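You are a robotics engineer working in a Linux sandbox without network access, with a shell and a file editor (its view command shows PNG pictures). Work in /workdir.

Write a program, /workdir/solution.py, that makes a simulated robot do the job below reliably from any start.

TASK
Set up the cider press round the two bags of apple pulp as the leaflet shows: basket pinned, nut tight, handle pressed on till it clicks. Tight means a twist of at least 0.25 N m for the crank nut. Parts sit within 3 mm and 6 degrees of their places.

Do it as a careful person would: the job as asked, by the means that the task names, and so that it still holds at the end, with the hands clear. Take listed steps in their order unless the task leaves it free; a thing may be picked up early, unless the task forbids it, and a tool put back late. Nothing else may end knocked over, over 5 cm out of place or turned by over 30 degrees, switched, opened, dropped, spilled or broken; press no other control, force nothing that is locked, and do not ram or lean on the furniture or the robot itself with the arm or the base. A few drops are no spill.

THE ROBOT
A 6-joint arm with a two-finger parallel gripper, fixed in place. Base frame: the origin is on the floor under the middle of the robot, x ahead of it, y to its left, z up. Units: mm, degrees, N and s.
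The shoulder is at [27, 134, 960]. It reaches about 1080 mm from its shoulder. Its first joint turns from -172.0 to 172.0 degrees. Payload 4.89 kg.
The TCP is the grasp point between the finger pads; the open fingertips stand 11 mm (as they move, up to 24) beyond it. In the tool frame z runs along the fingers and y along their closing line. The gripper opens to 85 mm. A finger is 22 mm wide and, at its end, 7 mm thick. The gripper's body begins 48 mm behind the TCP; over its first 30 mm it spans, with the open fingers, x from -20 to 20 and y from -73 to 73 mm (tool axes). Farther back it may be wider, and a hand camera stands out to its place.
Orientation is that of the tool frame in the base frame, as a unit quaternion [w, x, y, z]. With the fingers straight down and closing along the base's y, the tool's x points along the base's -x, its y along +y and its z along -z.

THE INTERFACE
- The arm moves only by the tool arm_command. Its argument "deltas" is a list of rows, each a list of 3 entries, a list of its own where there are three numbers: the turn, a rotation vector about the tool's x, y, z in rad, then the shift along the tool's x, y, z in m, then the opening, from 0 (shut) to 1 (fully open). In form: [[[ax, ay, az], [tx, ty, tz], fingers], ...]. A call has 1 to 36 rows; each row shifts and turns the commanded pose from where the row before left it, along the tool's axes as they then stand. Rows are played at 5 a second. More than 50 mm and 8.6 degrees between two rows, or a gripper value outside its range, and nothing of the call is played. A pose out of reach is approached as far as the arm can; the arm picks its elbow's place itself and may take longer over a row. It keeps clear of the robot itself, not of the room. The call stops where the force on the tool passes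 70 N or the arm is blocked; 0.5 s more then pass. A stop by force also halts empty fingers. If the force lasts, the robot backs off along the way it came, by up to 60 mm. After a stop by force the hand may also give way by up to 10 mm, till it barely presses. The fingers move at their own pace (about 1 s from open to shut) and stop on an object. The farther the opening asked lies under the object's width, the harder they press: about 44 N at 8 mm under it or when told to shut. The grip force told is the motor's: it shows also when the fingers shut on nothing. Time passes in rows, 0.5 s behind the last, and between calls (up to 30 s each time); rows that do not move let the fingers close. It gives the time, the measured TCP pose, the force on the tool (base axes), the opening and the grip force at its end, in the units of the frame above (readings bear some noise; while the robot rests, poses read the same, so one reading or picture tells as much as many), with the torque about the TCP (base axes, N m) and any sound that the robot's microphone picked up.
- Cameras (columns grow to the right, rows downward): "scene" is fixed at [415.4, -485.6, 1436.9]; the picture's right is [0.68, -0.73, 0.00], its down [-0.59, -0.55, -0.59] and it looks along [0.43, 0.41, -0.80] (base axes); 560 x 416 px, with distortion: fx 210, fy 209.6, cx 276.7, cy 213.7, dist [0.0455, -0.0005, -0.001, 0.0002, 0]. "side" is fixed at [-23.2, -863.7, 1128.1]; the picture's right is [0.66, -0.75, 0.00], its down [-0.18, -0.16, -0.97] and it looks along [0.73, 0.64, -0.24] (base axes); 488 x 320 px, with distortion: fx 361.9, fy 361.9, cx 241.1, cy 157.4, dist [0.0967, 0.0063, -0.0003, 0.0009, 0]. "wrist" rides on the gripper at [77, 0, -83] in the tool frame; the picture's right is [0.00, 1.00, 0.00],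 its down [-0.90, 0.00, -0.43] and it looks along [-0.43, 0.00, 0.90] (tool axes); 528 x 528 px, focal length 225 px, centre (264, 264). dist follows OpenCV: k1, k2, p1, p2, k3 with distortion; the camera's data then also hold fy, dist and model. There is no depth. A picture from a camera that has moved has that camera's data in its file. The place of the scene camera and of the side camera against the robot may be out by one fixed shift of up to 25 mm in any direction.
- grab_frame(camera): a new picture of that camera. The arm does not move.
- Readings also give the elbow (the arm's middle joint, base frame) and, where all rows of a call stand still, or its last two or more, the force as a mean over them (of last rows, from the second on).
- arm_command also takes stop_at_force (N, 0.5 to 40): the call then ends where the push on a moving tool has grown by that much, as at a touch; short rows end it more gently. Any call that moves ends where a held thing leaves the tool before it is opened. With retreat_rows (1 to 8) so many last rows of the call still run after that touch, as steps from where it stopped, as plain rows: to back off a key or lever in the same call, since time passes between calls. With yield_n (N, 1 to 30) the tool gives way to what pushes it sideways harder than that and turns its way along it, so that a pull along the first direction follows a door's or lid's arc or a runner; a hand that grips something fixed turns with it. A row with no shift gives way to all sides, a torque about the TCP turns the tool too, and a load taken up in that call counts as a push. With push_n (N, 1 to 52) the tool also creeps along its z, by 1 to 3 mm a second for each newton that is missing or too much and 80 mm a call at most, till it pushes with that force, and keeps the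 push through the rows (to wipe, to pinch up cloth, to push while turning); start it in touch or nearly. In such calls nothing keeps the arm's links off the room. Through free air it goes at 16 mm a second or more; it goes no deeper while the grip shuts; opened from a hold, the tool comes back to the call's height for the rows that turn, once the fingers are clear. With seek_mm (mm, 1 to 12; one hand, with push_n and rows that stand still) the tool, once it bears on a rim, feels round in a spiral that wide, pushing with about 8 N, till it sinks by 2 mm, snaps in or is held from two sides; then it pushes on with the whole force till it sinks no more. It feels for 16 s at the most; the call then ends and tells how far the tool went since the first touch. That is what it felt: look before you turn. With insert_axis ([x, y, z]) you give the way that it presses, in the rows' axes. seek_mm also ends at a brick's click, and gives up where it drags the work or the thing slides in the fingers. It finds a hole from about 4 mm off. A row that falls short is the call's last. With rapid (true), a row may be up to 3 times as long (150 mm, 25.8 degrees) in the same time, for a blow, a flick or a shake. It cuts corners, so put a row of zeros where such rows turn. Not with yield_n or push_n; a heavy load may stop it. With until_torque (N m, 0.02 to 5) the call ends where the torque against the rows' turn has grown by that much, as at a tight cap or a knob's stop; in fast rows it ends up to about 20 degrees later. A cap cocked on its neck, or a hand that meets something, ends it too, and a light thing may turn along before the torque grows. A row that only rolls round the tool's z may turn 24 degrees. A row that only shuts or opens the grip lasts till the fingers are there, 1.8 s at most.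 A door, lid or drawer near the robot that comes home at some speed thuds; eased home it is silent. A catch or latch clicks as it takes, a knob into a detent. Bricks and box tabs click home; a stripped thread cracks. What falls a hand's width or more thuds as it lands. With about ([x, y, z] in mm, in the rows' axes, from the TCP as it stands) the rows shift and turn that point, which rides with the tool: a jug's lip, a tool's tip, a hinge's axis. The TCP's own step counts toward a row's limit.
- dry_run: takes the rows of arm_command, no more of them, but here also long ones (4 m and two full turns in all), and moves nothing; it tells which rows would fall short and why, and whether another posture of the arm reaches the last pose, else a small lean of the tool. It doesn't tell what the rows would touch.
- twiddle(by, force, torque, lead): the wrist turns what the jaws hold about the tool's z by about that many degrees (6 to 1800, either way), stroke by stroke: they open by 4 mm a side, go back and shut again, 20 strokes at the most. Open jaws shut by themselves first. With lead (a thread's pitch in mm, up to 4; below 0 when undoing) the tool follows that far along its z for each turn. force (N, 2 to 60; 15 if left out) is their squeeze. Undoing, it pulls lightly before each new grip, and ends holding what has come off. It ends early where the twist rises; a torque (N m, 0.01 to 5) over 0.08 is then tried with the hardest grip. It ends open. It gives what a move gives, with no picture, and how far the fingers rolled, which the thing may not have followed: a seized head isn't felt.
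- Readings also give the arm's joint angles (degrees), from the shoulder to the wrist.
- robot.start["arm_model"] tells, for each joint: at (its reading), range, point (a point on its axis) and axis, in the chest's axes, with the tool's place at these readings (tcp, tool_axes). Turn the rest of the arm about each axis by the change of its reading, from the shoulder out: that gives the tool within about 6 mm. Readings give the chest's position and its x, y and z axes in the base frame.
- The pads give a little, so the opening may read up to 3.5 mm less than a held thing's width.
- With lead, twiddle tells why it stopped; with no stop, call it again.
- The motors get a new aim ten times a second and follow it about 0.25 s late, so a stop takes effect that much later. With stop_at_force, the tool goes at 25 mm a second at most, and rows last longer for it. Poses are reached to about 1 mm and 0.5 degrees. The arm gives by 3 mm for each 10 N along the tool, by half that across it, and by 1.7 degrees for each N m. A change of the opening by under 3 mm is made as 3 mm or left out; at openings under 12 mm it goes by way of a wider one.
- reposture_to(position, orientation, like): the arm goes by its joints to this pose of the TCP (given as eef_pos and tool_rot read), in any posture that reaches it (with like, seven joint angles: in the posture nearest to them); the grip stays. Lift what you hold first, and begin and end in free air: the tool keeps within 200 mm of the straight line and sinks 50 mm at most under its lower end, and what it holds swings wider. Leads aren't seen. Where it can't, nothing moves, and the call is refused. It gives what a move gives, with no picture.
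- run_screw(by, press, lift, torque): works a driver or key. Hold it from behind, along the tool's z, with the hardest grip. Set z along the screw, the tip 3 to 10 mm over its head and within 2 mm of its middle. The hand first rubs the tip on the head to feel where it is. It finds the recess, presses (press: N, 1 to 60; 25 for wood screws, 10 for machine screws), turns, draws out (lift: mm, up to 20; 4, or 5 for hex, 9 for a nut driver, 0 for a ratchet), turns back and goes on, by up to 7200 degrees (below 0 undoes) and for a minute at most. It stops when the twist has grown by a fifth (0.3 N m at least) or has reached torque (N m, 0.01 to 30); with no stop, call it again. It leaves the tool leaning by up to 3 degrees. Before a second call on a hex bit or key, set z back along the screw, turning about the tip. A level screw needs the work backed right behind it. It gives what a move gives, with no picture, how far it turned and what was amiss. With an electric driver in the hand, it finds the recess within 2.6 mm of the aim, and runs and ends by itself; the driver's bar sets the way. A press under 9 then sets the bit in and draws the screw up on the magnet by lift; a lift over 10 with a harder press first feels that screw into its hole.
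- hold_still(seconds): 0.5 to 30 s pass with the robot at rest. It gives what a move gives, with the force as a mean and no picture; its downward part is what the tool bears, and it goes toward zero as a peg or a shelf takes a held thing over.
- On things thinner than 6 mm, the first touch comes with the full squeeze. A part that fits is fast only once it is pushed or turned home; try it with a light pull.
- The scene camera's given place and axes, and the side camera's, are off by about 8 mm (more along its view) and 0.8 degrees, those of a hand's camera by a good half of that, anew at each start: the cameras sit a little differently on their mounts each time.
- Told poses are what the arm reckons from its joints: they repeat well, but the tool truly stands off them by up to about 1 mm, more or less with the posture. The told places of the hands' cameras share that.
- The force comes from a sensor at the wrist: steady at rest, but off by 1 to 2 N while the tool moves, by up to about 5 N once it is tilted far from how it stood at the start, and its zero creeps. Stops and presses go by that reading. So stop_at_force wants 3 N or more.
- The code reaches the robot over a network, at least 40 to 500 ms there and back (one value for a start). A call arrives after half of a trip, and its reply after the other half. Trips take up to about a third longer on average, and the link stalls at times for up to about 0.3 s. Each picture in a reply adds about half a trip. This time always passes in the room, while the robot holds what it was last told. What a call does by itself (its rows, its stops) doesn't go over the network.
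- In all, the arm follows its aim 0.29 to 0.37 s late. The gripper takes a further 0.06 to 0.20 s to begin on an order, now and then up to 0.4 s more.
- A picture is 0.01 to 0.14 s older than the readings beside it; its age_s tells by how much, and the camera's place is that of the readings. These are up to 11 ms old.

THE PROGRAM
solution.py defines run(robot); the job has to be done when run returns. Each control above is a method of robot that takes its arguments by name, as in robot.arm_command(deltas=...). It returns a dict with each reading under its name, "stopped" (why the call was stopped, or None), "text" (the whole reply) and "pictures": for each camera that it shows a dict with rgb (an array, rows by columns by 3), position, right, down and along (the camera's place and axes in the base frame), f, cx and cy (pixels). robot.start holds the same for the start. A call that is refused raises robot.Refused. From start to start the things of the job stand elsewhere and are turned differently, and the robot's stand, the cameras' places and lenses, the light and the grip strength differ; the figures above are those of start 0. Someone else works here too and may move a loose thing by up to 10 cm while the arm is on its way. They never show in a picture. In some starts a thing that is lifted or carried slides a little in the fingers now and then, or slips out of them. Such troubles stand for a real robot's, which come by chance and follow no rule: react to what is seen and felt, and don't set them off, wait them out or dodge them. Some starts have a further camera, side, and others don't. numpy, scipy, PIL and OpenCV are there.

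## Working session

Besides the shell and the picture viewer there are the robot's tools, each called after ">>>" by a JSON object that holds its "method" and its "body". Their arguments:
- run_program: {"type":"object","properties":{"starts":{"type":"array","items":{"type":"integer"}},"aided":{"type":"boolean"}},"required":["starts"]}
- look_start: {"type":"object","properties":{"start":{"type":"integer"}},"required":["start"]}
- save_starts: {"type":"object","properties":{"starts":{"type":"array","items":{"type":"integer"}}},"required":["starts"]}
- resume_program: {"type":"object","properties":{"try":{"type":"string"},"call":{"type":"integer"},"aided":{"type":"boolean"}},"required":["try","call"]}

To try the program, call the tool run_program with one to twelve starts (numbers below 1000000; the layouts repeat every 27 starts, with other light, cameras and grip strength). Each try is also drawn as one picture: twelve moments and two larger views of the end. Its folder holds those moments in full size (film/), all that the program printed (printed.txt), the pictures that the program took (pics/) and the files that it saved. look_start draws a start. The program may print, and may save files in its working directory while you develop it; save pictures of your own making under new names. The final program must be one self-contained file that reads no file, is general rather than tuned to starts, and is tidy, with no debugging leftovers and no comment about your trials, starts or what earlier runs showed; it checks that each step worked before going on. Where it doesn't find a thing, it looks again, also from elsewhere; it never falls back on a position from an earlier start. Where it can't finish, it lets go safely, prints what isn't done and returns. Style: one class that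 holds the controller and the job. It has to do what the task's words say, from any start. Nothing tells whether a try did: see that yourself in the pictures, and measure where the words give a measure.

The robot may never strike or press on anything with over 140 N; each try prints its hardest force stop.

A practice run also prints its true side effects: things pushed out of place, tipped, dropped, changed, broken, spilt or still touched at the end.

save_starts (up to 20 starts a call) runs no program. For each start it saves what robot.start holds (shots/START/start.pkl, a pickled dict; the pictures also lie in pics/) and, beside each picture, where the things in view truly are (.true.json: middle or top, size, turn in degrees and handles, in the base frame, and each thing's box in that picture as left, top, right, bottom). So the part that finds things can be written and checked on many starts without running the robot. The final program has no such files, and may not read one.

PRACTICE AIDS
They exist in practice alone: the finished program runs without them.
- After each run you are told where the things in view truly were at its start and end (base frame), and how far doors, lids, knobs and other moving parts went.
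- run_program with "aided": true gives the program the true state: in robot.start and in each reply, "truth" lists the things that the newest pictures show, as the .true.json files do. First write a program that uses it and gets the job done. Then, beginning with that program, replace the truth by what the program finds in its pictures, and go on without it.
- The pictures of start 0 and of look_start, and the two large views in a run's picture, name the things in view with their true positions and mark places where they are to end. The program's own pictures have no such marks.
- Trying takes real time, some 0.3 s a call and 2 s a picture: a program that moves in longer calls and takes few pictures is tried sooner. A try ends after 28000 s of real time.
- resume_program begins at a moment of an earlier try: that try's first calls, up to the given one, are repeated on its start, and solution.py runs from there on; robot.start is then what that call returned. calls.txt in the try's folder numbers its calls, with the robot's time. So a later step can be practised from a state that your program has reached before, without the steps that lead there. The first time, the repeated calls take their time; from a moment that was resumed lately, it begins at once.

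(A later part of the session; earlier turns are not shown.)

```bash
cd /workdir; wc -l src/*.py; cat dev/mk.sh; cat dev/ed.py; cat src/a_geometry.py src/b_kit.py
```

```text
  191 src/a_geometry.py
  158 src/b_kit.py
  174 src/c_vision.py
  227 src/d_search.py
  183 src/e_reach.py
  392 src/f_press.py
  535 src/g_handle.py
 1860 total
#!/bin/bash
cd /workdir; cat src/[a-y]_*.py dev/wrap.py dev/m_$1.py > solution.py
echo "DROPS = ${DROPS:-0}" >> solution.py
python3 - "$2" "$3" >> solution.py <<'P'
import sys,pickle,base64,zlib,numpy as np
if sys.argv[1]:
    r=pickle.load(open(f'runs/{sys.argv[1]}/rec.pkl','rb')); s=r['snaps'][int(sys.argv[2])]
    pal={k:None if v is None else np.where(v<1e-6,0,v).astype(np.float32) for k,v in r['palettes'].items()}
    print('RESUME =',base64.b64encode(zlib.compress(pickle.dumps((s,pal))))); print('call',pickle.loads(s)['call'],file=sys.stderr)
else: print('RESUME = None')
P
python3 -m py_compile solution.py && wc -l solution.py
def sub(f,a,b):
    f=f if '/' in f else __import__('glob').glob(f'/workdir/src/{f}_*.py')[0]
    s=open(f).read(); assert s.count(a)==1,(f,a,s.count(a)); open(f,'w').write(s.replace(a,b))
"""Sets up a cider press round two bags of apple pulp, in the leaflet's order.

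Every part has a mesh model. Parts are found by colour and outline in the wrist camera's pictures
and located by fitting the model's edges; the same fit calibrates the camera and tells how a part
sits in the fingers. Grasps and paths are chosen against the arm's reach and a height map of the
table. Units: mm, degrees, N. Poses are 4 x 4 matrices.
"""
import math
from contextlib import suppress
from functools import lru_cache
from itertools import product
from types import SimpleNamespace

import cv2
import numpy as np
from scipy.ndimage import gaussian_filter, maximum_filter1d
from scipy.spatial import ConvexHull, cKDTree
from scipy.spatial.transform import Rotation


# ---------------------------------------------------------------- poses

def unit(v):
    v = np.asarray(v, float)
    return v / np.linalg.norm(v, axis=-1, keepdims=True)


def frame(rot=np.eye(3), pos=(0, 0, 0)):
    pose = np.eye(4)
    pose[:3, :3], pose[:3, 3] = rot, pos
    return pose


def shift(x, y, z):
    return frame(pos=(x, y, z))


def turn(axis, degrees):
    c, s = np.cos(np.radians(degrees)), np.sin(np.radians(degrees))
    i, j = {"x": (1, 2), "y": (2, 0), "z": (0, 1)}[axis]
    pose = np.eye(4)
    pose[i, i], pose[i, j], pose[j, i], pose[j, j] = c, -s, s, c
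    return pose


def twist(v):
    """The pose of a shift v[:3] and a rotation vector v[3:] (rad)."""
    return frame(Rotation.from_rotvec(v[3:]).as_matrix(), v[:3])


def inv(pose):
    return frame(pose[:3, :3].T, -pose[:3, :3].T @ pose[:3, 3])


def rigid(pose):
    """The pose without the rounding errors that long products gather."""
    u, _, vt = np.linalg.svd(pose[:3, :3])
    return frame(u @ vt, pose[:3, 3])


def apply(pose, points):
    return np.asarray(points, float) @ pose[:3, :3].T + pose[:3, 3]


def raised(pose, height):
    return shift(0, 0, height) @ pose


def angle_between(a, b):
    return np.degrees(np.arccos(np.clip((np.sum(a[:3, :3] * b[:3, :3]) - 1) / 2, -1, 1)))


def distance(a, b):
    return np.linalg.norm(a[:3, 3] - b[:3, 3])


def between(a, b, step, degrees=7):
    """Evenly spaced poses on the straight way from a to b, with b but without a."""
    n = max(1, math.ceil(distance(a, b) / step), math.ceil(angle_between(a, b) / degrees))
    spin = Rotation.from_matrix(a[:3, :3].T @ b[:3, :3]).as_rotvec()
    return [frame(a[:3, :3] @ Rotation.from_rotvec(spin * t).as_matrix(), a[:3, 3] + (b - a)[:3, 3] * t)
            for t in np.arange(1, n + 1) / n]


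def heading(v):
    return np.degrees(np.arctan2(v[1], v[0]))


def towards(degrees):
    return turn("z", degrees)[:3, 0]


def wrapped(degrees, period=360):
    return (degrees + period / 2) % period - period / 2


def pointing(yaw, lean=0):
    """Fingers down, leant about their closing line to point toward yaw; the camera is behind."""
    return turn("z", yaw) @ turn("y", 180 - lean)


# ---------------------------------------------------------------- meshes

def loft(rings, closed):
    """Vertices and outward triangles of the solid through a row of cross-sections."""
    rings = np.asarray(rings, float)
    n, m = rings.shape[:2]
    faces = []
    for i, j in product(range(n if closed else n - 1), range(m)):
        a, b = i * m + j, i * m + (j + 1) % m
        c, d = (i + 1) % n * m + j, (i + 1) % n * m + (j + 1) % m
        faces += [(a, c, d), (a, d, b)]
    if not closed:
        last = (n - 1) * m
        for j in range(1, m - 1):
            faces += [(0, j, j + 1), (last, last + j + 1, last + j)]
    vertices, faces = rings.reshape(-1, 3), np.array(faces)
    volume = np.sum(vertices[faces[:, 0]] * np.cross(vertices[faces[:, 1]], vertices[faces[:, 2]]))
    return vertices, faces if volume > 0 else faces[:, ::-1]


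def lathe(profile, n=32, arc=None, at=np.eye(4)):
    r, z = np.array(profile, float).T
    a = np.radians(np.linspace(*arc, n + 1) if arc else np.arange(n) * 360 / n)[:, None]
    return loft(apply(at, np.stack([r * np.cos(a), r * np.sin(a), z + 0 * a], -1)), not arc)


def tube(r0, r1, z0, z1, n=32, arc=None, at=np.eye(4)):
    return lathe([(r0, z0), (r1, z0), (r1, z1), (r0, z1)], n, arc, at)


def prism(outline, z0, z1, at=np.eye(4)):
    return loft([apply(at, [(x, y, z) for x, y in outline]) for z in (z0, z1)], False)


def box(x0, x1, y0, y1, z0, z1):
    return prism([(x0, y0), (x1, y0), (x1, y1), (x0, y1)], z0, z1)


def half_disc(profile, gap, n=24):
    """A turned profile, cut off along y = gap."""
    r, z = np.array(profile, float).T
    first = np.arcsin(gap / r)
    a = first + (np.pi - 2 * first) * np.linspace(0, 1, n + 1)[:, None]
    return loft(np.stack([r * np.cos(a), r * np.sin(a), z + 0 * a], -1), False)


def skin(solids, spacing):
    """Points spread over the solids' surfaces."""
    points = []
    for vertices, faces in solids:
        for corners in vertices[faces]:
            longest = np.linalg.norm(np.roll(corners, 1, 0) - np.roll(corners, 2, 0), axis=1).argmax()
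            a, b, c = np.roll(corners, -longest, 0)
            u, v = np.meshgrid(*[np.linspace(0, 1, int(np.linalg.norm(e - a) / spacing) + 2) for e in (b, c)])
            inside = u + v < 1.001
            points.append(a + u[inside, None] * (b - a) + v[inside, None] * (c - a))
    points = np.vstack(points)
    cells = np.round(points / (0.6 * spacing)).astype(np.int64) @ (1, 1 << 20, 1 << 40)
    return points[np.unique(cells, return_index=True)[1]]


def make_shape(spacing=2.5, grain=1.0, **painted):
    """A part's model, from its solids by colour: triangles, sample points on the edges that can
    show, and surface points."""
    solids = sum(painted.values(), [])
    starts = np.cumsum([0] + [len(v) for v, _ in solids])
    vertices = np.vstack([v for v, _ in solids])
    faces = np.vstack([f + s for (_, f), s in zip(solids, starts)])
    normals = np.cross(vertices[faces[:, 1]] - vertices[faces[:, 0]], vertices[faces[:, 2]] - vertices[faces[:, 0]])
    real = np.linalg.norm(normals, axis=1) > 1e-6
    faces, normals = faces[real], unit(normals[real])
    sides = {}
    for k, face in enumerate(faces.tolist()):
        for a, b in zip(face, face[1:] + face[:1]):
            sides.setdefault((min(a, b), max(a, b)), []).append(k)
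    rows = []
    for (a, b), pair in sides.items():
        if len(pair) == 2 and normals[pair[0]] @ normals[pair[1]] < 0.9995:
            n = max(1, round(np.linalg.norm(vertices[a] - vertices[b]) / spacing))
            rows += [(a, b, *pair, (i + 0.5) / n) for i in range(n)]
    rows = np.array(rows)
    a, b, left, right = rows[:, :4].astype(int).T
    middle = (vertices.min(0) + vertices.max(0)) / 2
    return SimpleNamespace(
        vertices=vertices, faces=faces, normals=normals, middle=middle, round=False, palette=None,
        radius=np.linalg.norm(vertices - middle, axis=1).max(),
        points=vertices[a] + (vertices[b] - vertices[a]) * rows[:, 4:], tangents=unit(vertices[b] - vertices[a]),
        left=normals[left], right=normals[right], crease=np.sum(normals[left] * normals[right], 1) < 0.6,
        fine=skin(solids, grain), medium=skin(solids, 2 * grain), coarse=skin(solids, 6 * grain),
        paints={paint: skin(some, 2 * spacing) for paint, some in painted.items() if paint != "steel"})


# ---------------------------------------------------------------- the kit
# A part's frame has its origin under its bottom face, on its own or the spindle's axis.
# The pan's spout points along -y. Heights are measured from the table top.

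PAN_FLOOR, SPINDLE_TOP = 36.0, 171.0
GRID_TOP, BAG_TOP, BOARD_TOP, BLOCK_TOP, PLATE_TOP = 44.0, 96.0, 110.0, 134.0, 154.0
EYE_X, EYE_TOP, BLOCK_X = 82.2, 54.5, 28.0
PIN_SHAFT, STAND_TOP = 23.0, 24.0
NUT_HUB, PEG_X, ARM_TOP, PEG_TOP = 38.6, 48.0, 18.0, 31.5
LEAFLET_SLOPE, PITCH = 60.0, 2.0
TIGHT_TORQUE = 0.42  # N m; well over the 0.25 asked for


def kit_shapes():
    def disc(hole, radius, thick, hub, height, n=40):
        return [lathe([(hole, 0), (radius, 0), (radius, thick), (hub, thick), (hub, height), (hole, height)], n)]

    def basket_half(eye, colour):
        staves = [tube(60.3, 68.1, 0, 70, 2, (81.5 + k * 19.65, 98.5 + k * 19.65)) for k in range(-4, 5)]
        hoops = [tube(68.1, 70.1, z, z + 14.5, 24, (3, 177)) for z in (9.4, 39.6)]
        eyes = [tube(3.6, 8.6, eye, eye + 6.2, 20, at=shift(x, 0, 0)) for x in (-EYE_X, EYE_X)]
        return make_shape(3.5, wood=staves, **{colour: hoops + eyes})

    pan = [tube(89, 93.3, 33, 48.5, 56, (-81, 261)), tube(0, 89, 33, PAN_FLOOR, 56)]
    spout = [box(-12, 12, -119.5, -88, 33, 35.9)]
    spindle = lathe([(0, PAN_FLOOR), (6.8, PAN_FLOOR), (6.8, SPINDLE_TOP - 2), (5.3, SPINDLE_TOP), (0, SPINDLE_TOP)], 24)
    for s in (-1, 1):
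        spout.append(box(s * 12, s * 15.2, -119.5, -92, 33, 45))
        pan.append(box(s * 60.7, s * 72, -1, 1, PAN_FLOOR, 44))
    lug = [(71.7, PAN_FLOOR), (77.4, PAN_FLOOR), (77.4, 44.5), (73.9, 44.5), (71.7, 41.5)]
    pan += [prism(lug, -4.8, 4.8, turn("z", a) @ turn("x", 90)) for a in (55, 125, 235, 305)]

    angles = np.radians(np.arange(48) * 7.5)
    hub = loft([[(q * np.cos(a), q * np.sin(a), z) for q, z in ((7.3, 0), (r, 0), (r, 20), (7.3, 20))]
                for a, r in zip(angles, 18.15 + 1.3 * np.cos(6 * angles))], True)
    ball = [(10 * np.sin(a), 15 - 10 * np.cos(a)) for a in np.radians(np.arange(0, 181, 22.5))]
    nut = [hub, box(16, 55.7, -6.5, 6.5, 11.5, ARM_TOP), box(-25, -16, -5, 5, 11.5, ARM_TOP), lathe(ball, 16, at=shift(-32.9, 0, 0))]
    peg = tube(0, 3.9, ARM_TOP, PEG_TOP, 16, at=shift(PEG_X, 0, 0))

    bag = [(15.7, 0), (52.5, 0), (55, 1.4), (56, 5), (56.8, 26), (56, 46.5), (55, 49.9), (52.5, 51.3), (15.7, 51.3)]
    board = [half_disc([(9.4, 0), (58, 0), (58, 14), (9.4, 14)], 2), box(-6.5, 6.5, 22.2, 49.7, 14, 29.5)]
    shaft = [(0, 0), (1.2, 0), (2.5, 4), (2.5, PIN_SHAFT), (0, PIN_SHAFT)]
    head = [(0, PIN_SHAFT), (7.4, PIN_SHAFT), (7.4, 38), (6.4, 39), (0, 39)]
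    handle = [(0, 12), (4.2, 12), (4.2, 0), (9, 0), (9.3, 12.8), (11.1, 22), (11.3, 30.6), (10.8, 35.3), (7.9, 37.8), (0, 37.8)]
    leaflet = prism([(-8, 0), (150, 0), (150, 270), (147, 270)], -220, 220, turn("x", 90))
    return {
        "pan": make_shape(3.5, blue=pan, spout=spout, steel=[spindle]),
        "leaflet": make_shape(10, 3, white=[leaflet]),
        "red half": basket_half(48.3, "red"),
        "black half": basket_half(40.4, "black"),
        "grid": make_shape(white=disc(7.8, 58.6, 8, 13, 22)),
        "bag": make_shape(pulp=[lathe(bag, 24, (6, 174))]),
        "board": make_shape(wood=board),
        "plate": make_shape(blue=disc(8.1, 42, 7, 14.9, 20)),
        "nut": make_shape(2, red=nut, steel=[peg]),
        "block": make_shape(brown=[box(-11.8, 11.8, -41.7, 41.7, 0, 23.7)]),
        "stand": make_shape(2, brown=disc(3.4, 17.5, 4, 11.1, STAND_TOP, 24)),
        "handle": make_shape(1.5, brown=[lathe(handle, 20)]),
        "pin": make_shape(1.2, gold=[lathe(head, 20)], steel=[lathe(shaft, 12)]),
    }


def kit_grips():
    """The usual grips of each part, and makeshift ones for when it lies awry. A grip is the middle of the
    contact, the closing line, the width, how far below the contact the fingertips may go, and a cost."""
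    def round_grips(height, width, depth, cost=0, x=0):
        return [((x, 0, height), towards(yaw), width, depth, cost) for yaw in range(0, 180, 15)]

    def wall_grips(angles, radius, height, width, depth, cost):
        return [(radius * towards(a) + (0, 0, height), towards(a), width, depth, cost + ((a - 90) / 70) ** 2) for a in angles]

    def face_grips(thickness, depth, *spots):
        return [((x, y, thickness / 2), (0, 0, 1), thickness, depth, 2) for x, y in spots]

    staves = 90 + np.arange(-4, 5) * 19.65
    half = (wall_grips(staves, 64.2, 63, 7.8, 7.5, 0) + wall_grips(staves, 64.2, 66, 7.8, 4.5, 0.5),
            wall_grips(staves, 64.2, 5, 7.8, 4, 1) + face_grips(70, 8, (-63, 13), (63, 13), (0, 64)))
    return {
        "black half": half, "red half": half,
        "grid": (round_grips(16, 26, 6.5), face_grips(8, 8, (-46, 0))),
        "plate": (round_grips(14.5, 29.8, 6), face_grips(7, 8, (-32, 0))),
        "pin": (round_grips(31.5, 14.8, 6.5) + round_grips(34, 14.8, 6.5, 0.3), face_grips(39, 6, (0, 0))),
        "handle": (round_grips(28, 22.4, 9.5), face_grips(37.8, 8, (0, 0))),
        "nut": ([((0, 0, 11), towards(yaw), NUT_HUB, 9, 0) for yaw in (75, 105)] + round_grips(25.5, 7.8, 5.5, 1.5, PEG_X),
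                face_grips(20, 6, (0, 0))),
        "board": ([((0, 36, 23), towards(0), 13, 7, 0), ((0, 36, 23), towards(90), 27.5, 7, 0.8)],
                  [((x, 30, 7), towards(90), 56, 7, 1.5) for x in (-10, 10)] + face_grips(14, 8, (-32, 22), (32, 22))),
        "bag": ([(apply(turn("z", 6 * s), (u * s, v, 40)), towards(90 + 6 * s), 2 * v, 12, cost)
                 for s in (-1, 1) for u, v, cost in ((26, 27.4, 0), (30, 26.8, 0.6))],
                wall_grips((15, 90, 165), 36.2, 42, 41, 7, 1) + face_grips(51.3, 10, (-32, 20), (0, 36), (32, 20))),
        "block": ([((0, y, z), towards(0), 23.6, depth, cost + abs(y) / 50)
                   for y in (0, -14, 14, -22, 22, -30, 30) for z, depth, cost in ((15, 8, 0), (20.5, 3.7, 0.8))],
                  face_grips(23.7, 5, (0, -25), (0, 0), (0, 25)))}


def make_kit():
    """What is known of each kind of thing: its shape, number, grips, symmetry and ways to lie."""
    kit, grips = {}, kit_grips()
    for name, shape in kit_shapes().items():
        shape.round = name in ("grid", "plate", "stand", "pin", "handle")
        tilt = {"pin": 90, "handle": 85}.get(name, 0)
        yaws = [0] if shape.round and not tilt else range(0, 180 if name == "block" else 360, 15)
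        rolls = range(0, 360, {"block": 90, "bag": 180}.get(name, 360))
        kit[name] = SimpleNamespace(
            name=name, shape=shape, grips=grips.get(name), count=2 if name in ("bag", "board", "block", "pin", "stand") else 1,
            twins=[shift(*shape.middle) @ turn("y", roll) @ shift(*-shape.middle) for roll in rolls],
            rests=[turn("z", yaw) @ lying(shape, turn("y", tilt)) for yaw in yaws])
    return kit


def righted(kind, pose):
    """Of the poses that look alike, the most upright; a round thing gets its y axis level."""
    if kind.shape.round:
        return pose @ turn("z", heading(-pose[2]))
    return max((pose @ twin for twin in kind.twins), key=lambda twin: twin[2, 2])


def resting(kind, pose, table):
    """The pose that a thing takes when it is set on the table from this one."""
    level_axis = 0 if kind.rests[0][2, 2] > 0.9 else 2
    return shift(*apply(pose, kind.shape.middle)[:2], table) @ turn("z", heading(pose[:, level_axis])) @ kind.rests[0]


def lying(shape, tilt):
    """The pose in which a shape, tilted so, rests on the level 0 with its middle over the origin."""
    x, y, _ = apply(tilt, shape.middle)
    return shift(-x, -y, -apply(tilt, shape.vertices)[:, 2].min() if tilt[2, 2] < 0.99 else 0) @ tilt


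# ---------------------------------------------------------------- the hand

CAMERA = frame(np.array([[0, -0.9029, -0.4298], [1, 0, 0], [0, -0.4298, 0.9029]]), (76.8, 0, -82.8))


def fingertip(opening):
    """How far the fingertips stand beyond the TCP; the links swing forward as they shut."""
    return np.sqrt(57.15 ** 2 - (opening / 2 - 5.4) ** 2) - 32.4


def finger_solids(opening):
    h, tip = opening / 2, fingertip(opening)
    knee_y, knee_z = np.interp(opening, [0, 40, 85], [65, 70, 71]), np.interp(opening, [0, 40, 85], [-73, -78, -95])
    outer = [(h + 1, tip - 38), (h + 12, tip - 34), (h + 31, tip - 44), (h + 33, tip - 56), (knee_y, knee_z + 8),
             (knee_y, knee_z - 6), (30, -92), (30, -48), (h + 3, tip - 50)]
    inner = [(h + 1, tip - 42), (h + 13, tip - 46), (20, -80), (7, -74)]
    side = frame(np.array([[0, 0, 1], [1, 0, 0], [0, 1, 0]]))
    solids = [prism([(-30, -48), (30, -48), (44, -75), (38, -98), (-38, -98), (-44, -75)], -18, 18, side)]
    for s in (-1, 1):
        solids += [prism([(s * y, z) for y, z in outer], -15, 15, side),
                   prism([(s * y, z) for y, z in inner], -19.5, 19.5, side)]
    return [box(-11, 11, s * h, s * (h + 7), tip - 38, tip) for s in (-1, 1)] + solids


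def housing_solids():
    return [tube(0, 39, -150, -98, 16), box(-58, -36, -25, 25, -124, -80),
            box(64, 104, -18, 18, -122, -80), box(38, 70, -8, 8, -134, -108)]
```

```bash
cd /workdir; cat src/c_vision.py src/d_search.py
```

```text
# ---------------------------------------------------------------- pictures and edges

def make_picture(data, opening, mount):
    told = rigid(frame(np.array([data["right"], data["down"], data["along"]]).T, data["position"]))
    pic = SimpleNamespace(soft=cv2.GaussianBlur(data["rgb"].astype(np.float32), (0, 0), 0.7), f=data["f"],
                          centre=np.array([data["cx"], data["cy"]]) - 0.5, told=told, paints=None)
    remount(pic, mount)
    mask = np.zeros(data["rgb"].shape[:2], np.uint8)
    for vertices, faces in finger_solids(opening) + housing_solids()[:1]:
        seen = apply(inv(CAMERA @ mount), vertices)
        seen[:, 2] = np.maximum(seen[:, 2], 5)
        for corners in np.round(pixels(pic, seen)[faces]).astype(np.int32):
            cv2.fillConvexPoly(mask, corners, 1)
    pic.hand = cv2.dilate(mask, np.ones((7, 7), np.uint8)) > 0
    return pic


def remount(pic, mount):
    pic.pose = pic.told @ mount
    pic.view = inv(pic.pose)


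def pixels(pic, seen):
    """Picture coordinates of points given in the camera's frame."""
    return seen[..., :2] / seen[..., 2:] * pic.f + pic.centre


def on_plane(pic, uv, height):
    """Where the rays through picture points meet a level plane (far away if they never do)."""
    xy = (np.asarray(uv, float) - pic.centre) / pic.f
    rays = np.concatenate([xy, np.ones_like(xy[..., :1])], -1) @ pic.pose[:3, :3].T
    return pic.pose[:3, 3] + rays * (height - pic.pose[2, 3]) / np.minimum(rays[..., 2:], -1e-3)


def in_view(pic, seen):
    """Which points of the camera's frame fall inside the picture and beside the hand."""
    uv = np.round(pixels(pic, np.c_[seen[:, :2], np.maximum(seen[:, 2], 1)])).astype(int)
    good = (seen[:, 2] > 20) & ((uv > 5) & (uv < np.array(pic.hand.shape[::-1]) - 6)).all(1)
    good[good] = ~pic.hand[uv[good, 1], uv[good, 0]]
    return good


def hidden(seen, placed):
    """Which points of the camera's frame lie behind any of the (shape, pose in that frame)."""
    behind = np.zeros(len(seen), bool)
    if not len(seen):
        return behind
    uv = seen[:, :2] / seen[:, 2:]
    low, high, sight = uv.min(0), uv.max(0), unit(seen)
    for shape, pose in placed:
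        middle = apply(pose, shape.middle)
        if np.min(middle @ middle - np.maximum(sight @ middle, 0) ** 2) > shape.radius ** 2:
            continue
        corners = apply(pose, shape.vertices)[shape.faces]
        facing = np.sum(shape.normals @ pose[:3, :3].T * corners[:, 0], 1) < -1e-3
        corners = corners[facing & (corners[:, :, 2].min(1) > 5)]
        flat = corners[..., :2] / corners[..., 2:]
        corners = corners[((flat.max(1) > low) & (flat.min(1) < high)).all(1)]
        if len(corners):
            share = np.linalg.inv(corners.transpose(0, 2, 1)).transpose(1, 0, 2).astype(np.float32) @ seen.T.astype(np.float32)
            behind |= ((share.min(0) > 0) & (share.sum(0) > 1 + 1 / seen[:, 2])).any(0)
    return behind


def visible_edges(pic, shape, pose, scene):
    """Indices of the shape's edge points that the picture should show."""
    local = pic.view @ pose
    to_eye = inv(local)[:3, 3] - shape.points
    left, right = np.sum(shape.left * to_eye, 1) > 0, np.sum(shape.right * to_eye, 1) > 0
    seen = apply(local, shape.points)
    index = np.flatnonzero((left != right) | (shape.crease & left))
    index = index[in_view(pic, seen[index])]
    return index[~hidden(seen[index], [(shape, local)] + [(s, pic.view @ p) for s, p in scene])]


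def match_edges(pic, seen, tangents, reach):
    """Normals in the picture, offsets along them to the nearest strong edge, and those edges' weights."""
    uv = pixels(pic, seen)
    along = pixels(pic, seen + tangents * 0.1) - uv
    along /= np.linalg.norm(along, axis=1, keepdims=True) + 1e-9
    normal = along[:, ::-1] * (1, -1)
    steps = np.arange(-reach - 1.5, reach + 1.6, 0.5)
    line = uv[:, None] + normal[:, None] * steps[:, None]
    profile = sum(cv2.remap(pic.soft, (line + along[:, None] * k).astype(np.float32), None, cv2.INTER_LINEAR,
                            borderMode=cv2.BORDER_REPLICATE) for k in (-1.2, 0, 1.2)) / 3
    slope = np.linalg.norm(profile[:, 2:] - profile[:, :-2], axis=2)
    peak = (slope[:, 1:-1] >= slope[:, :-2]) & (slope[:, 1:-1] > slope[:, 2:])
    merit = peak * np.minimum(slope[:, 1:-1], 25) * np.exp(-0.5 * (steps[2:-2] / (0.7 * reach)) ** 2)
    rows, k = np.arange(len(seen)), merit.argmax(1)
    before, top, after = slope[rows, k], slope[rows, k + 1], slope[rows, k + 2]
    offset = steps[k + 2] + 0.25 * (after - before) / np.maximum(2 * top - before - after, 1e-3) * peak[rows, k]
    return normal, offset, np.clip((top - 3) / 9, 0, 1) * peak[rows, k]


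def edge_equations(pic, shape, pose, index, reach):
    """Weighted edge offsets, and their derivatives by a motion of the part (about its middle, in base
    axes) and by a motion of the camera."""
    local = pic.view @ pose
    seen = apply(local, shape.points[index])
    normal, offset, weight = match_edges(pic, seen, shape.tangents[index] @ local[:3, :3].T, reach)
    pull = np.c_[normal, -np.sum(normal * seen[:, :2], 1) / seen[:, 2]] * pic.f / seen[:, 2:]
    in_base = pull @ pic.pose[:3, :3].T
    lever = (shape.points[index] - shape.middle) @ pose[:3, :3].T
    return (offset, weight / (1 + (offset / (reach / 4)) ** 2),
            np.c_[in_base, np.cross(lever, in_base)], -np.c_[pull, np.cross(seen, pull)])


def moved(shape, pose, motion):
    middle = apply(pose, shape.middle)
    return rigid(shift(*middle) @ twist(motion) @ shift(*-middle) @ pose)


def freedom(shifts, turns, axes=np.eye(3)):
    """Stiffness of a pose that may be off by about so many mm and degrees along the given axes."""
    both = np.kron(np.eye(2), axes)
    return both @ np.diag(1 / np.r_[shifts, np.radians(turns)] ** 2) @ both.T * 4


ON_TABLE = freedom((30, 30, 0.1), (0.05, 0.05, 30))
ANYHOW = freedom((15, 15, 15), (25, 25, 25))


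def fit(pics, shape, pose, stiffness, scene=(), reaches=(6, 4, 3, 2, 2)):
    """Moves the pose till the model's edges lie on the pictures'. Returns the pose, the share of edge
    points that then match, and how many were in view."""
    total = np.zeros(6)
    if shape.round:
        spin = np.r_[0, 0, 0, pose[:3, 2]]
        stiffness = stiffness + 1e8 * np.outer(spin, spin)
    for step, reach in enumerate(reaches):
        if step % 2 == 0:
            shown = [(pic, visible_edges(pic, shape, pose, scene)) for pic in pics]
        terms = [edge_equations(pic, shape, pose, index, reach)[:3] for pic, index in shown if len(index)]
        if not terms:
            return pose, 0.0, 0
        offset, weight, rows = (np.concatenate(t) for t in zip(*terms))
        motion = np.linalg.solve(stiffness + rows.T @ (rows * weight[:, None]), rows.T @ (weight * offset) - stiffness @ total)
        total += motion
        pose = moved(shape, pose, motion)
    return pose, float(np.mean(weight)), len(weight)


def refit(pics, shape, pose, firm, loose, scene, guesses=()):
    """A fit close to the pose, or a wider one if that is clearly better; also tells whether it was."""
    close = fit(pics, shape, pose, firm, scene, (5, 3, 3, 2, 2))
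    wide = max((fit(pics, shape, guess, loose, scene, (12, 9, 6, 4, 3, 2, 2)) for guess in [pose, *guesses]),
               key=lambda f: f[1] * min(1, f[2] / (0.7 * close[2] + 1)))
    NOTE("refit %.2f %.2f" % (close[1], wide[1]), close[2], wide[2], "%.1f %.1f" % (gap(shape, close[0], pose), gap(shape, wide[0], pose)))
    return (*wide, True) if wide[1] > max(0.3, close[1] + 0.07) else (*close, False)


def calibrate(pics, parts, mount, reaches):
    """Fits the camera's mount, the table's height and the poses of the parts on it together.
    Returns the mount and how far the table is higher than was thought."""
    rise = 0.0
    for reach in reaches:
        size = 7 + 3 * len(parts)
        matrix, vector = np.diag([0.1] * 3 + [1e3] * 3 + [0.01] + [0.01, 0.01, 10] * len(parts)), np.zeros(size)
        for (k, part), pic in product(enumerate(parts), pics):
            index = visible_edges(pic, part.kind.shape, part.pose, [(p.kind.shape, p.pose) for p in parts if p is not part])
            if len(index):
                offset, weight, by_part, by_camera = edge_equations(pic, part.kind.shape, part.pose, index, reach)
                rows, columns = np.c_[by_camera, by_part[:, [2, 0, 1, 5]]], np.r_[0:7, 7 + 3 * k:10 + 3 * k]
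                matrix[np.ix_(columns, columns)] += rows.T @ (rows * weight[:, None])
                vector[columns] += rows.T @ (weight * offset)
        step = np.linalg.solve(matrix, vector)
        mount, rise = mount @ twist(step[:6]), rise + step[6]
        for part, (x, y, yaw) in zip(parts, step[7:].reshape(-1, 3)):
            part.pose = moved(part.kind.shape, part.pose, np.array([x, y, step[6], 0, 0, yaw]))
        for pic in pics:
            remount(pic, mount)
    return mount, rise


# ---------------------------------------------------------------- finding things

COLOUR_BINS = (30, 40, 12)


def ramp(x, low, high):
    return np.clip((x - low) / (high - low), 0, 1)


def paint(pic, table, spot):
    """Notes each pixel's colour and how well it matches each paint, taking the table round the spot as grey."""
    logs = np.log(pic.soft + 6)
    ground = on_plane(pic, np.stack(np.meshgrid(*[np.arange(n) for n in logs.shape[1::-1]]), -1)[::4, ::4], table)
    apart = np.where(pic.hand[::4, ::4], np.inf, np.linalg.norm(ground[..., :2] - spot[:2], axis=2))
    sample = logs[::4, ::4][apart <= max(300, np.quantile(apart, 0.1))]
    chroma = sample - sample[:, 1:2]
    plain = np.abs(chroma - np.median(chroma, 0)).max(1)
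    red, green, blue = np.moveaxis(logs - np.median(sample[plain <= np.quantile(plain, 0.4)], 0), -1, 0)
    a, b, light = red - green, blue - green, green
    bins = ((a + 0.3) / 0.06, (b + 1.5) / 0.06, (light + 2.4) / 0.25)
    pic.colours = np.ravel_multi_index([c.astype(int) for c in bins], COLOUR_BINS, mode="clip")
    scarlet = ramp(a + b, 0.17, 0.32)
    warm = ramp(a - b, 0.1, 0.22) * (1 - scarlet)
    pic.paints = {
        "blue": ramp(b - a, 0.15, 0.3), "red": scarlet, "black": ramp(-light, 0.3, 0.7) * (1 - scarlet),
        "white": ramp(light, 0.03, 0.15) * ramp(a - b, 0.35, 0.25), "pulp": warm * ramp(a, 0.36, 0.26) * ramp(a, 0, 0.05),
        "gold": warm * ramp(a + b, 0, -0.08), "wood": warm * ramp(a, 0.08, 0.16),
        "brown": warm * ramp(a, 0.05, 0.12) * ramp(1.6 * a + b, -0.08, 0.02)}
    pic.paints["spout"] = pic.paints["blue"]  # apart, so that it decides which way the pan is turned


def shadow(points, eye, level):
    """Where points appear on a level plane, seen from the eye."""
    return eye[:2] + (points[..., :2] - eye[:2]) * (eye[2] - level) / np.maximum(eye[2] - points[..., 2:], 1)


def suspects(pic, shape, rests, table, scene, most):
    """(score, pose) of the places on the table where the picture shows the shape's outline in its paints."""
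    cell, eye = float(np.clip(shape.radius / 22, 1.5, 7)), pic.pose[:3, 3]
    n = int(min(1.5 * (eye[2] - table), 650) / cell)
    corner = eye[:2] - n * cell
    xs, ys = np.meshgrid(*[(c + np.arange(2 * n) * cell).astype(np.float32) for c in corner])
    seen = [xs * r[0] + ys * r[1] + np.float32(table * r[2] + r[3]) for r in pic.view[:3].astype(np.float32)]
    u, v = (seen[k] / np.maximum(seen[2], 1) * np.float32(pic.f) + np.float32(pic.centre[k]) for k in (0, 1))
    own = np.max([pic.paints[p] for p in shape.paints], 0) - 0.5
    own[pic.hand] = 0
    own[render(pic, scene)[1] > 0] = -0.25
    own = cv2.remap(own.astype(np.float32), u, v, cv2.INTER_LINEAR)
    size = int(shape.radius / cell) | 1
    patch = cv2.blur(np.maximum(own, 0), (size, size)) - cv2.blur(np.maximum(own, 0), (2 * size + 1, 2 * size + 1))
    rows, columns = np.nonzero((patch > 0.012) & (patch == cv2.dilate(patch, np.ones((size + 4, size + 4), np.uint8))))
    found = []
    for k in np.argsort(-patch[rows, columns])[:most]:
        spot = shadow(np.r_[corner + np.array([columns[k], rows[k]]) * cell, table], eye, table + shape.middle[2])
        tries = [best_outline(own, corner, cell, eye, shape, shift(*spot, table) @ rest, table, 1.0) for rest in rests]
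        tries = [best_outline(own, corner, cell, eye, shape, pose, table, 0.3)
                 for _, pose in sorted(tries, key=lambda t: -t[0])[:len(tries) // 2 + 1]]
        least = max(0.25, max(score for score, _ in tries) - 0.15)
        tries = [(score + fit([pic], shape, pose, ON_TABLE, (), (4, 3))[1], pose) for score, pose in tries if score > least]
        found += sorted(tries, key=lambda t: -t[0])[:2]
    return found


def best_outline(own, corner, cell, eye, shape, pose, table, play):
    """Slides the shape's outline about the pose over a top view of its paints; gives score and pose."""
    share = (apply(pose, shape.middle)[2] - table) / (eye[2] - table)
    points = np.vstack(list(shape.paints.values()))
    cells = np.round((shadow(apply(pose, points), eye, table) - corner) / cell).astype(int)
    low = cells.min(0) - 4
    width, depth = cells.max(0) + 5 - low
    play = int(play * shape.radius / cell)
    if max(width, depth) > 300:
        return 0, pose
    inside = np.zeros((depth, width), np.uint8)
    inside[cells[:, 1] - low[1], cells[:, 0] - low[0]] = 1
    inside = cv2.morphologyEx(inside, cv2.MORPH_CLOSE, np.ones((5, 5), np.uint8))
    ring = cv2.dilate(inside, np.ones((7, 7), np.uint8)) - inside
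    window = cv2.warpAffine(own, np.array([[1.0, 0, play - low[0]], [0, 1, play - low[1]]]), (width + 2 * play, depth + 2 * play))
    _, score, _, at = cv2.minMaxLoc(cv2.matchTemplate(window, (inside / inside.sum() - ring / ring.sum()).astype(np.float32), cv2.TM_CCORR))
    return score, shift(*(np.array(at) - play) * cell * (1 - share), 0) @ pose


def render(pic, scene):
    """For each pixel, the depth of the nearest thing and its number, counted from 1; 0 where there is none."""
    keys = np.full(pic.hand.shape, 64e4, np.float32)
    for number, (shape, pose) in enumerate(scene, 1):
        seen = apply(pic.view @ pose, shape.fine if distance(pose, pic.pose) < 250 or shape.radius > 150 else shape.medium)
        seen = seen[in_view(pic, seen)]
        u, v = np.round(pixels(pic, seen)).astype(int).T
        np.minimum.at(keys, (v, u), (np.round(seen[:, 2]) * 64 + number).astype(np.float32))
    return np.divmod(cv2.erode(keys, np.ones((3, 3), np.uint8)).astype(int), 64)


def learn_palettes(pics, scene):
    """Gives each shape of the scene the histogram of the colours it shows; returns that of the background."""
    size = np.prod(COLOUR_BINS)
    counts = np.zeros((len(scene) + 1) * size)
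    for pic in pics:
        number = render(pic, scene)[1]
        inner = (cv2.morphologyEx(number.astype(np.uint8), cv2.MORPH_GRADIENT, np.ones((5, 5), np.uint8)) == 0) & ~pic.hand
        counts += np.bincount(number[inner] * size + pic.colours[inner], minlength=len(counts))
    counts = gaussian_filter(counts.reshape(-1, *COLOUR_BINS), (0, 0.7, 0.7, 0.9)).reshape(-1, size) + 1e-9
    for shape, _ in scene:
        own = sum(count for count, (other, _) in zip(counts[1:], scene) if other is shape)
        shape.palette = own / own.sum()
    return counts[0] / counts[0].sum()


def colour_support(pics, shape, scene, background, table):
    """A function that tells how much the pictures speak for the shape's surface at points in space: its
    colours show there, and what else is known to be on that line of sight has others."""
    palettes, maps = np.array([background] + [background if s.palette is None else s.palette for s, _ in scene]), []
    for pic in pics:
        depth, number = render(pic, scene)
        odds = np.log((shape.palette[pic.colours] + 1e-4) / (palettes[number, pic.colours] + 1e-4))
        odds = cv2.GaussianBlur(np.clip(odds, -3, 2).astype(np.float32), (0, 0), 1) * ~pic.hand
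        maps.append((pic, depth.astype(np.float32), np.pad(odds[6:-6, 6:-6], 6)))

    def support(points, normals=None):
        total = -np.clip(table - 1 - points[:, 2], 0, 6) * len(maps) / 3
        for pic, depth, odds in maps:
            seen = apply(pic.view, points)
            seen[:, 2] = np.maximum(seen[:, 2], 1)
            u, v = np.clip(pixels(pic, seen) + 0.5, 0, np.array(odds.shape[::-1]) - 1).astype(int).T
            facing = 1 if normals is None else np.abs(np.sum(normals @ pic.pose[:3, :3] * unit(seen), 1))
            total += odds[v, u] * (seen[:, 2] < depth[v, u] + 3) * facing
        return total
    return support


def hunt(support, shape, region):
    """(score, pose) of the poses, any way up, that put the shape where the support is highest."""
    rng, values = np.random.default_rng(1), support(region)
    seeds = region[np.argsort(-values)[:min(1500, np.sum(values > 0.3 * values.max()))]]
    if not len(seeds):
        return []
    corners = shape.vertices[shape.faces] - shape.middle
    areas = np.linalg.norm(np.cross(corners[:, 1] - corners[:, 0], corners[:, 2] - corners[:, 0]), axis=1)
    faces = np.searchsorted(np.cumsum(areas), (np.arange(150) + 0.5) / 150 * areas.sum())
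    points = np.einsum("nk,nki->ni", rng.dirichlet((1, 1, 1), len(faces)), corners[faces])
    spins = Rotation.from_quat(rng.normal(size=(8000, 4))).as_matrix()
    middles = rng.choice(seeds, len(spins)) - np.einsum("nij,nj->ni", spins, rng.choice(points, len(spins)))

    def rate(spins, middles):
        turned, normals = (v @ spins.transpose(0, 2, 1) for v in (points, shape.normals[faces]))
        return support((turned + middles[:, None]).reshape(-1, 3), normals.reshape(-1, 3)).reshape(len(spins), -1).mean(1)

    scores = rate(spins, middles)
    for keep, rounds, stride in ((1200, 12, 0.35), (300, 40, 0.2), (100, 50, 0.08)):
        best = np.argsort(-scores)[:keep]
        spins, middles, scores = spins[best], middles[best], scores[best]
        for _ in range(rounds):
            step = rng.normal(size=(keep, 6)) * rng.random((keep, 2)).repeat(3, 1) * stride
            spun, shifted = Rotation.from_rotvec(1.5 * step[:, 3:]).as_matrix() @ spins, middles + step[:, :3] * shape.radius
            rates = rate(spun, shifted)
            better = rates > scores
            spins[better], middles[better], scores[better] = spun[better], shifted[better], rates[better]
    return [(score, frame(spin, middle) @ shift(*-shape.middle)) for score, spin, middle in zip(scores, spins, middles)]


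def paint_match(pics, shape, pose, scene):
    """How well the pictures show the shape's paints where they should; the worst paint counts most."""
    shares = []
    for name, points in shape.paints.items():
        values = []
        for pic in pics:
            seen = apply(pic.view @ pose, points[::len(points) // 150 + 1])
            seen = seen[in_view(pic, seen)]
            seen = seen[~hidden(seen, [(s, pic.view @ p) for s, p in [(shape, pose), *scene]])]
            u, v = np.round(pixels(pic, seen)).astype(int).T
            values += list(pic.paints[name][v, u])
        if len(values) > 4:
            shares.append(np.mean(values))
    return float(np.sqrt(np.mean(shares) * np.min(shares))) if shares else 0.0


def gap(shape, a, b):
    """How far apart two poses of a shape put its outermost points."""
    if shape.round:
        ends = [(0, 0, 0), (0, 0, 2 * max(shape.middle[2], shape.radius / 2))]
        return np.linalg.norm(apply(a, ends) - apply(b, ends), axis=1).max()
    return np.linalg.norm(apply(a, shape.vertices) - apply(b, shape.vertices), axis=1).max()


def overlaps(shape, pose, scene):
    """Whether a shape at this pose would share its room with another thing."""
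    points = apply(pose, shape.coarse)
    points = points[points[:, 2] > points[:, 2].min() + 3.5]
    near = [apply(p, s.medium) for s, p in scene
            if np.linalg.norm(apply(p, s.middle) - apply(pose, shape.middle)) < s.radius + shape.radius]
    return bool(near) and np.mean(cKDTree(np.vstack(near)).query(points)[0] < 3) > 0.2


def landmarks(pics):
    """Points in space that are seen alike in two pictures taken one after the other."""
    sift, points = cv2.SIFT_create(contrastThreshold=0.02), [np.zeros((0, 3))]
    features = [sift.detectAndCompute(cv2.resize(p.soft.mean(2), None, fx=2, fy=2).astype(np.uint8),
                                      np.kron(~p.hand, np.ones((2, 2))).astype(np.uint8)) for p in pics]
    for a, b, (keys_a, codes_a), (keys_b, codes_b) in zip(pics, pics[1:], features, features[1:]):
        if min(len(keys_a), len(keys_b)) < 10:
            continue
        uv = np.array([(keys_a[m.queryIdx].pt, keys_b[m.trainIdx].pt)
                       for m in cv2.BFMatcher(crossCheck=True).match(codes_a, codes_b)]) / 2 - 0.25
        u, v = (unit(np.c_[(uv[:, k] - p.centre) / p.f, np.ones(len(uv))] @ p.pose[:3, :3].T) for k, p in enumerate((a, b)))
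        base, normal = b.pose[:3, 3] - a.pose[:3, 3], np.cross(u, v)
        sine = np.linalg.norm(normal, axis=1) + 1e-9
        depth = np.sum(np.cross(base, v) * normal, 1) / sine ** 2
        good = (sine > 0.1) & (np.abs(normal @ base) / sine < 3) & (depth > 100)
        points.append(a.pose[:3, 3] + u[good] * depth[good, None])
    return np.vstack(points)


def leaflet_pose(points, table):
    """The pose of the sloping sheet that most of the points above the table lie on, and their number."""
    points = points[(points[:, 2] > table + 25) & (points[:, 2] < table + 270)]
    best = (0, None)
    for yaw in np.arange(-180, 180, 1.0) if len(points) else ():
        x, y, z = apply(turn("z", -yaw), points).T
        foot = x - (z - table) / np.tan(np.radians(LEAFLET_SLOPE))
        level = (np.abs(foot[:, None] - foot) < 4) & (np.abs(y[:, None] - y) < 330)
        on = level[level.sum(1).argmax()]
        if on.sum() > best[0]:
            side = np.mean(np.quantile(y[on], (0.01, 0.99)))
            best = (on.sum(), turn("z", yaw) @ shift(np.median(foot[on]), side, table))
    return best
```

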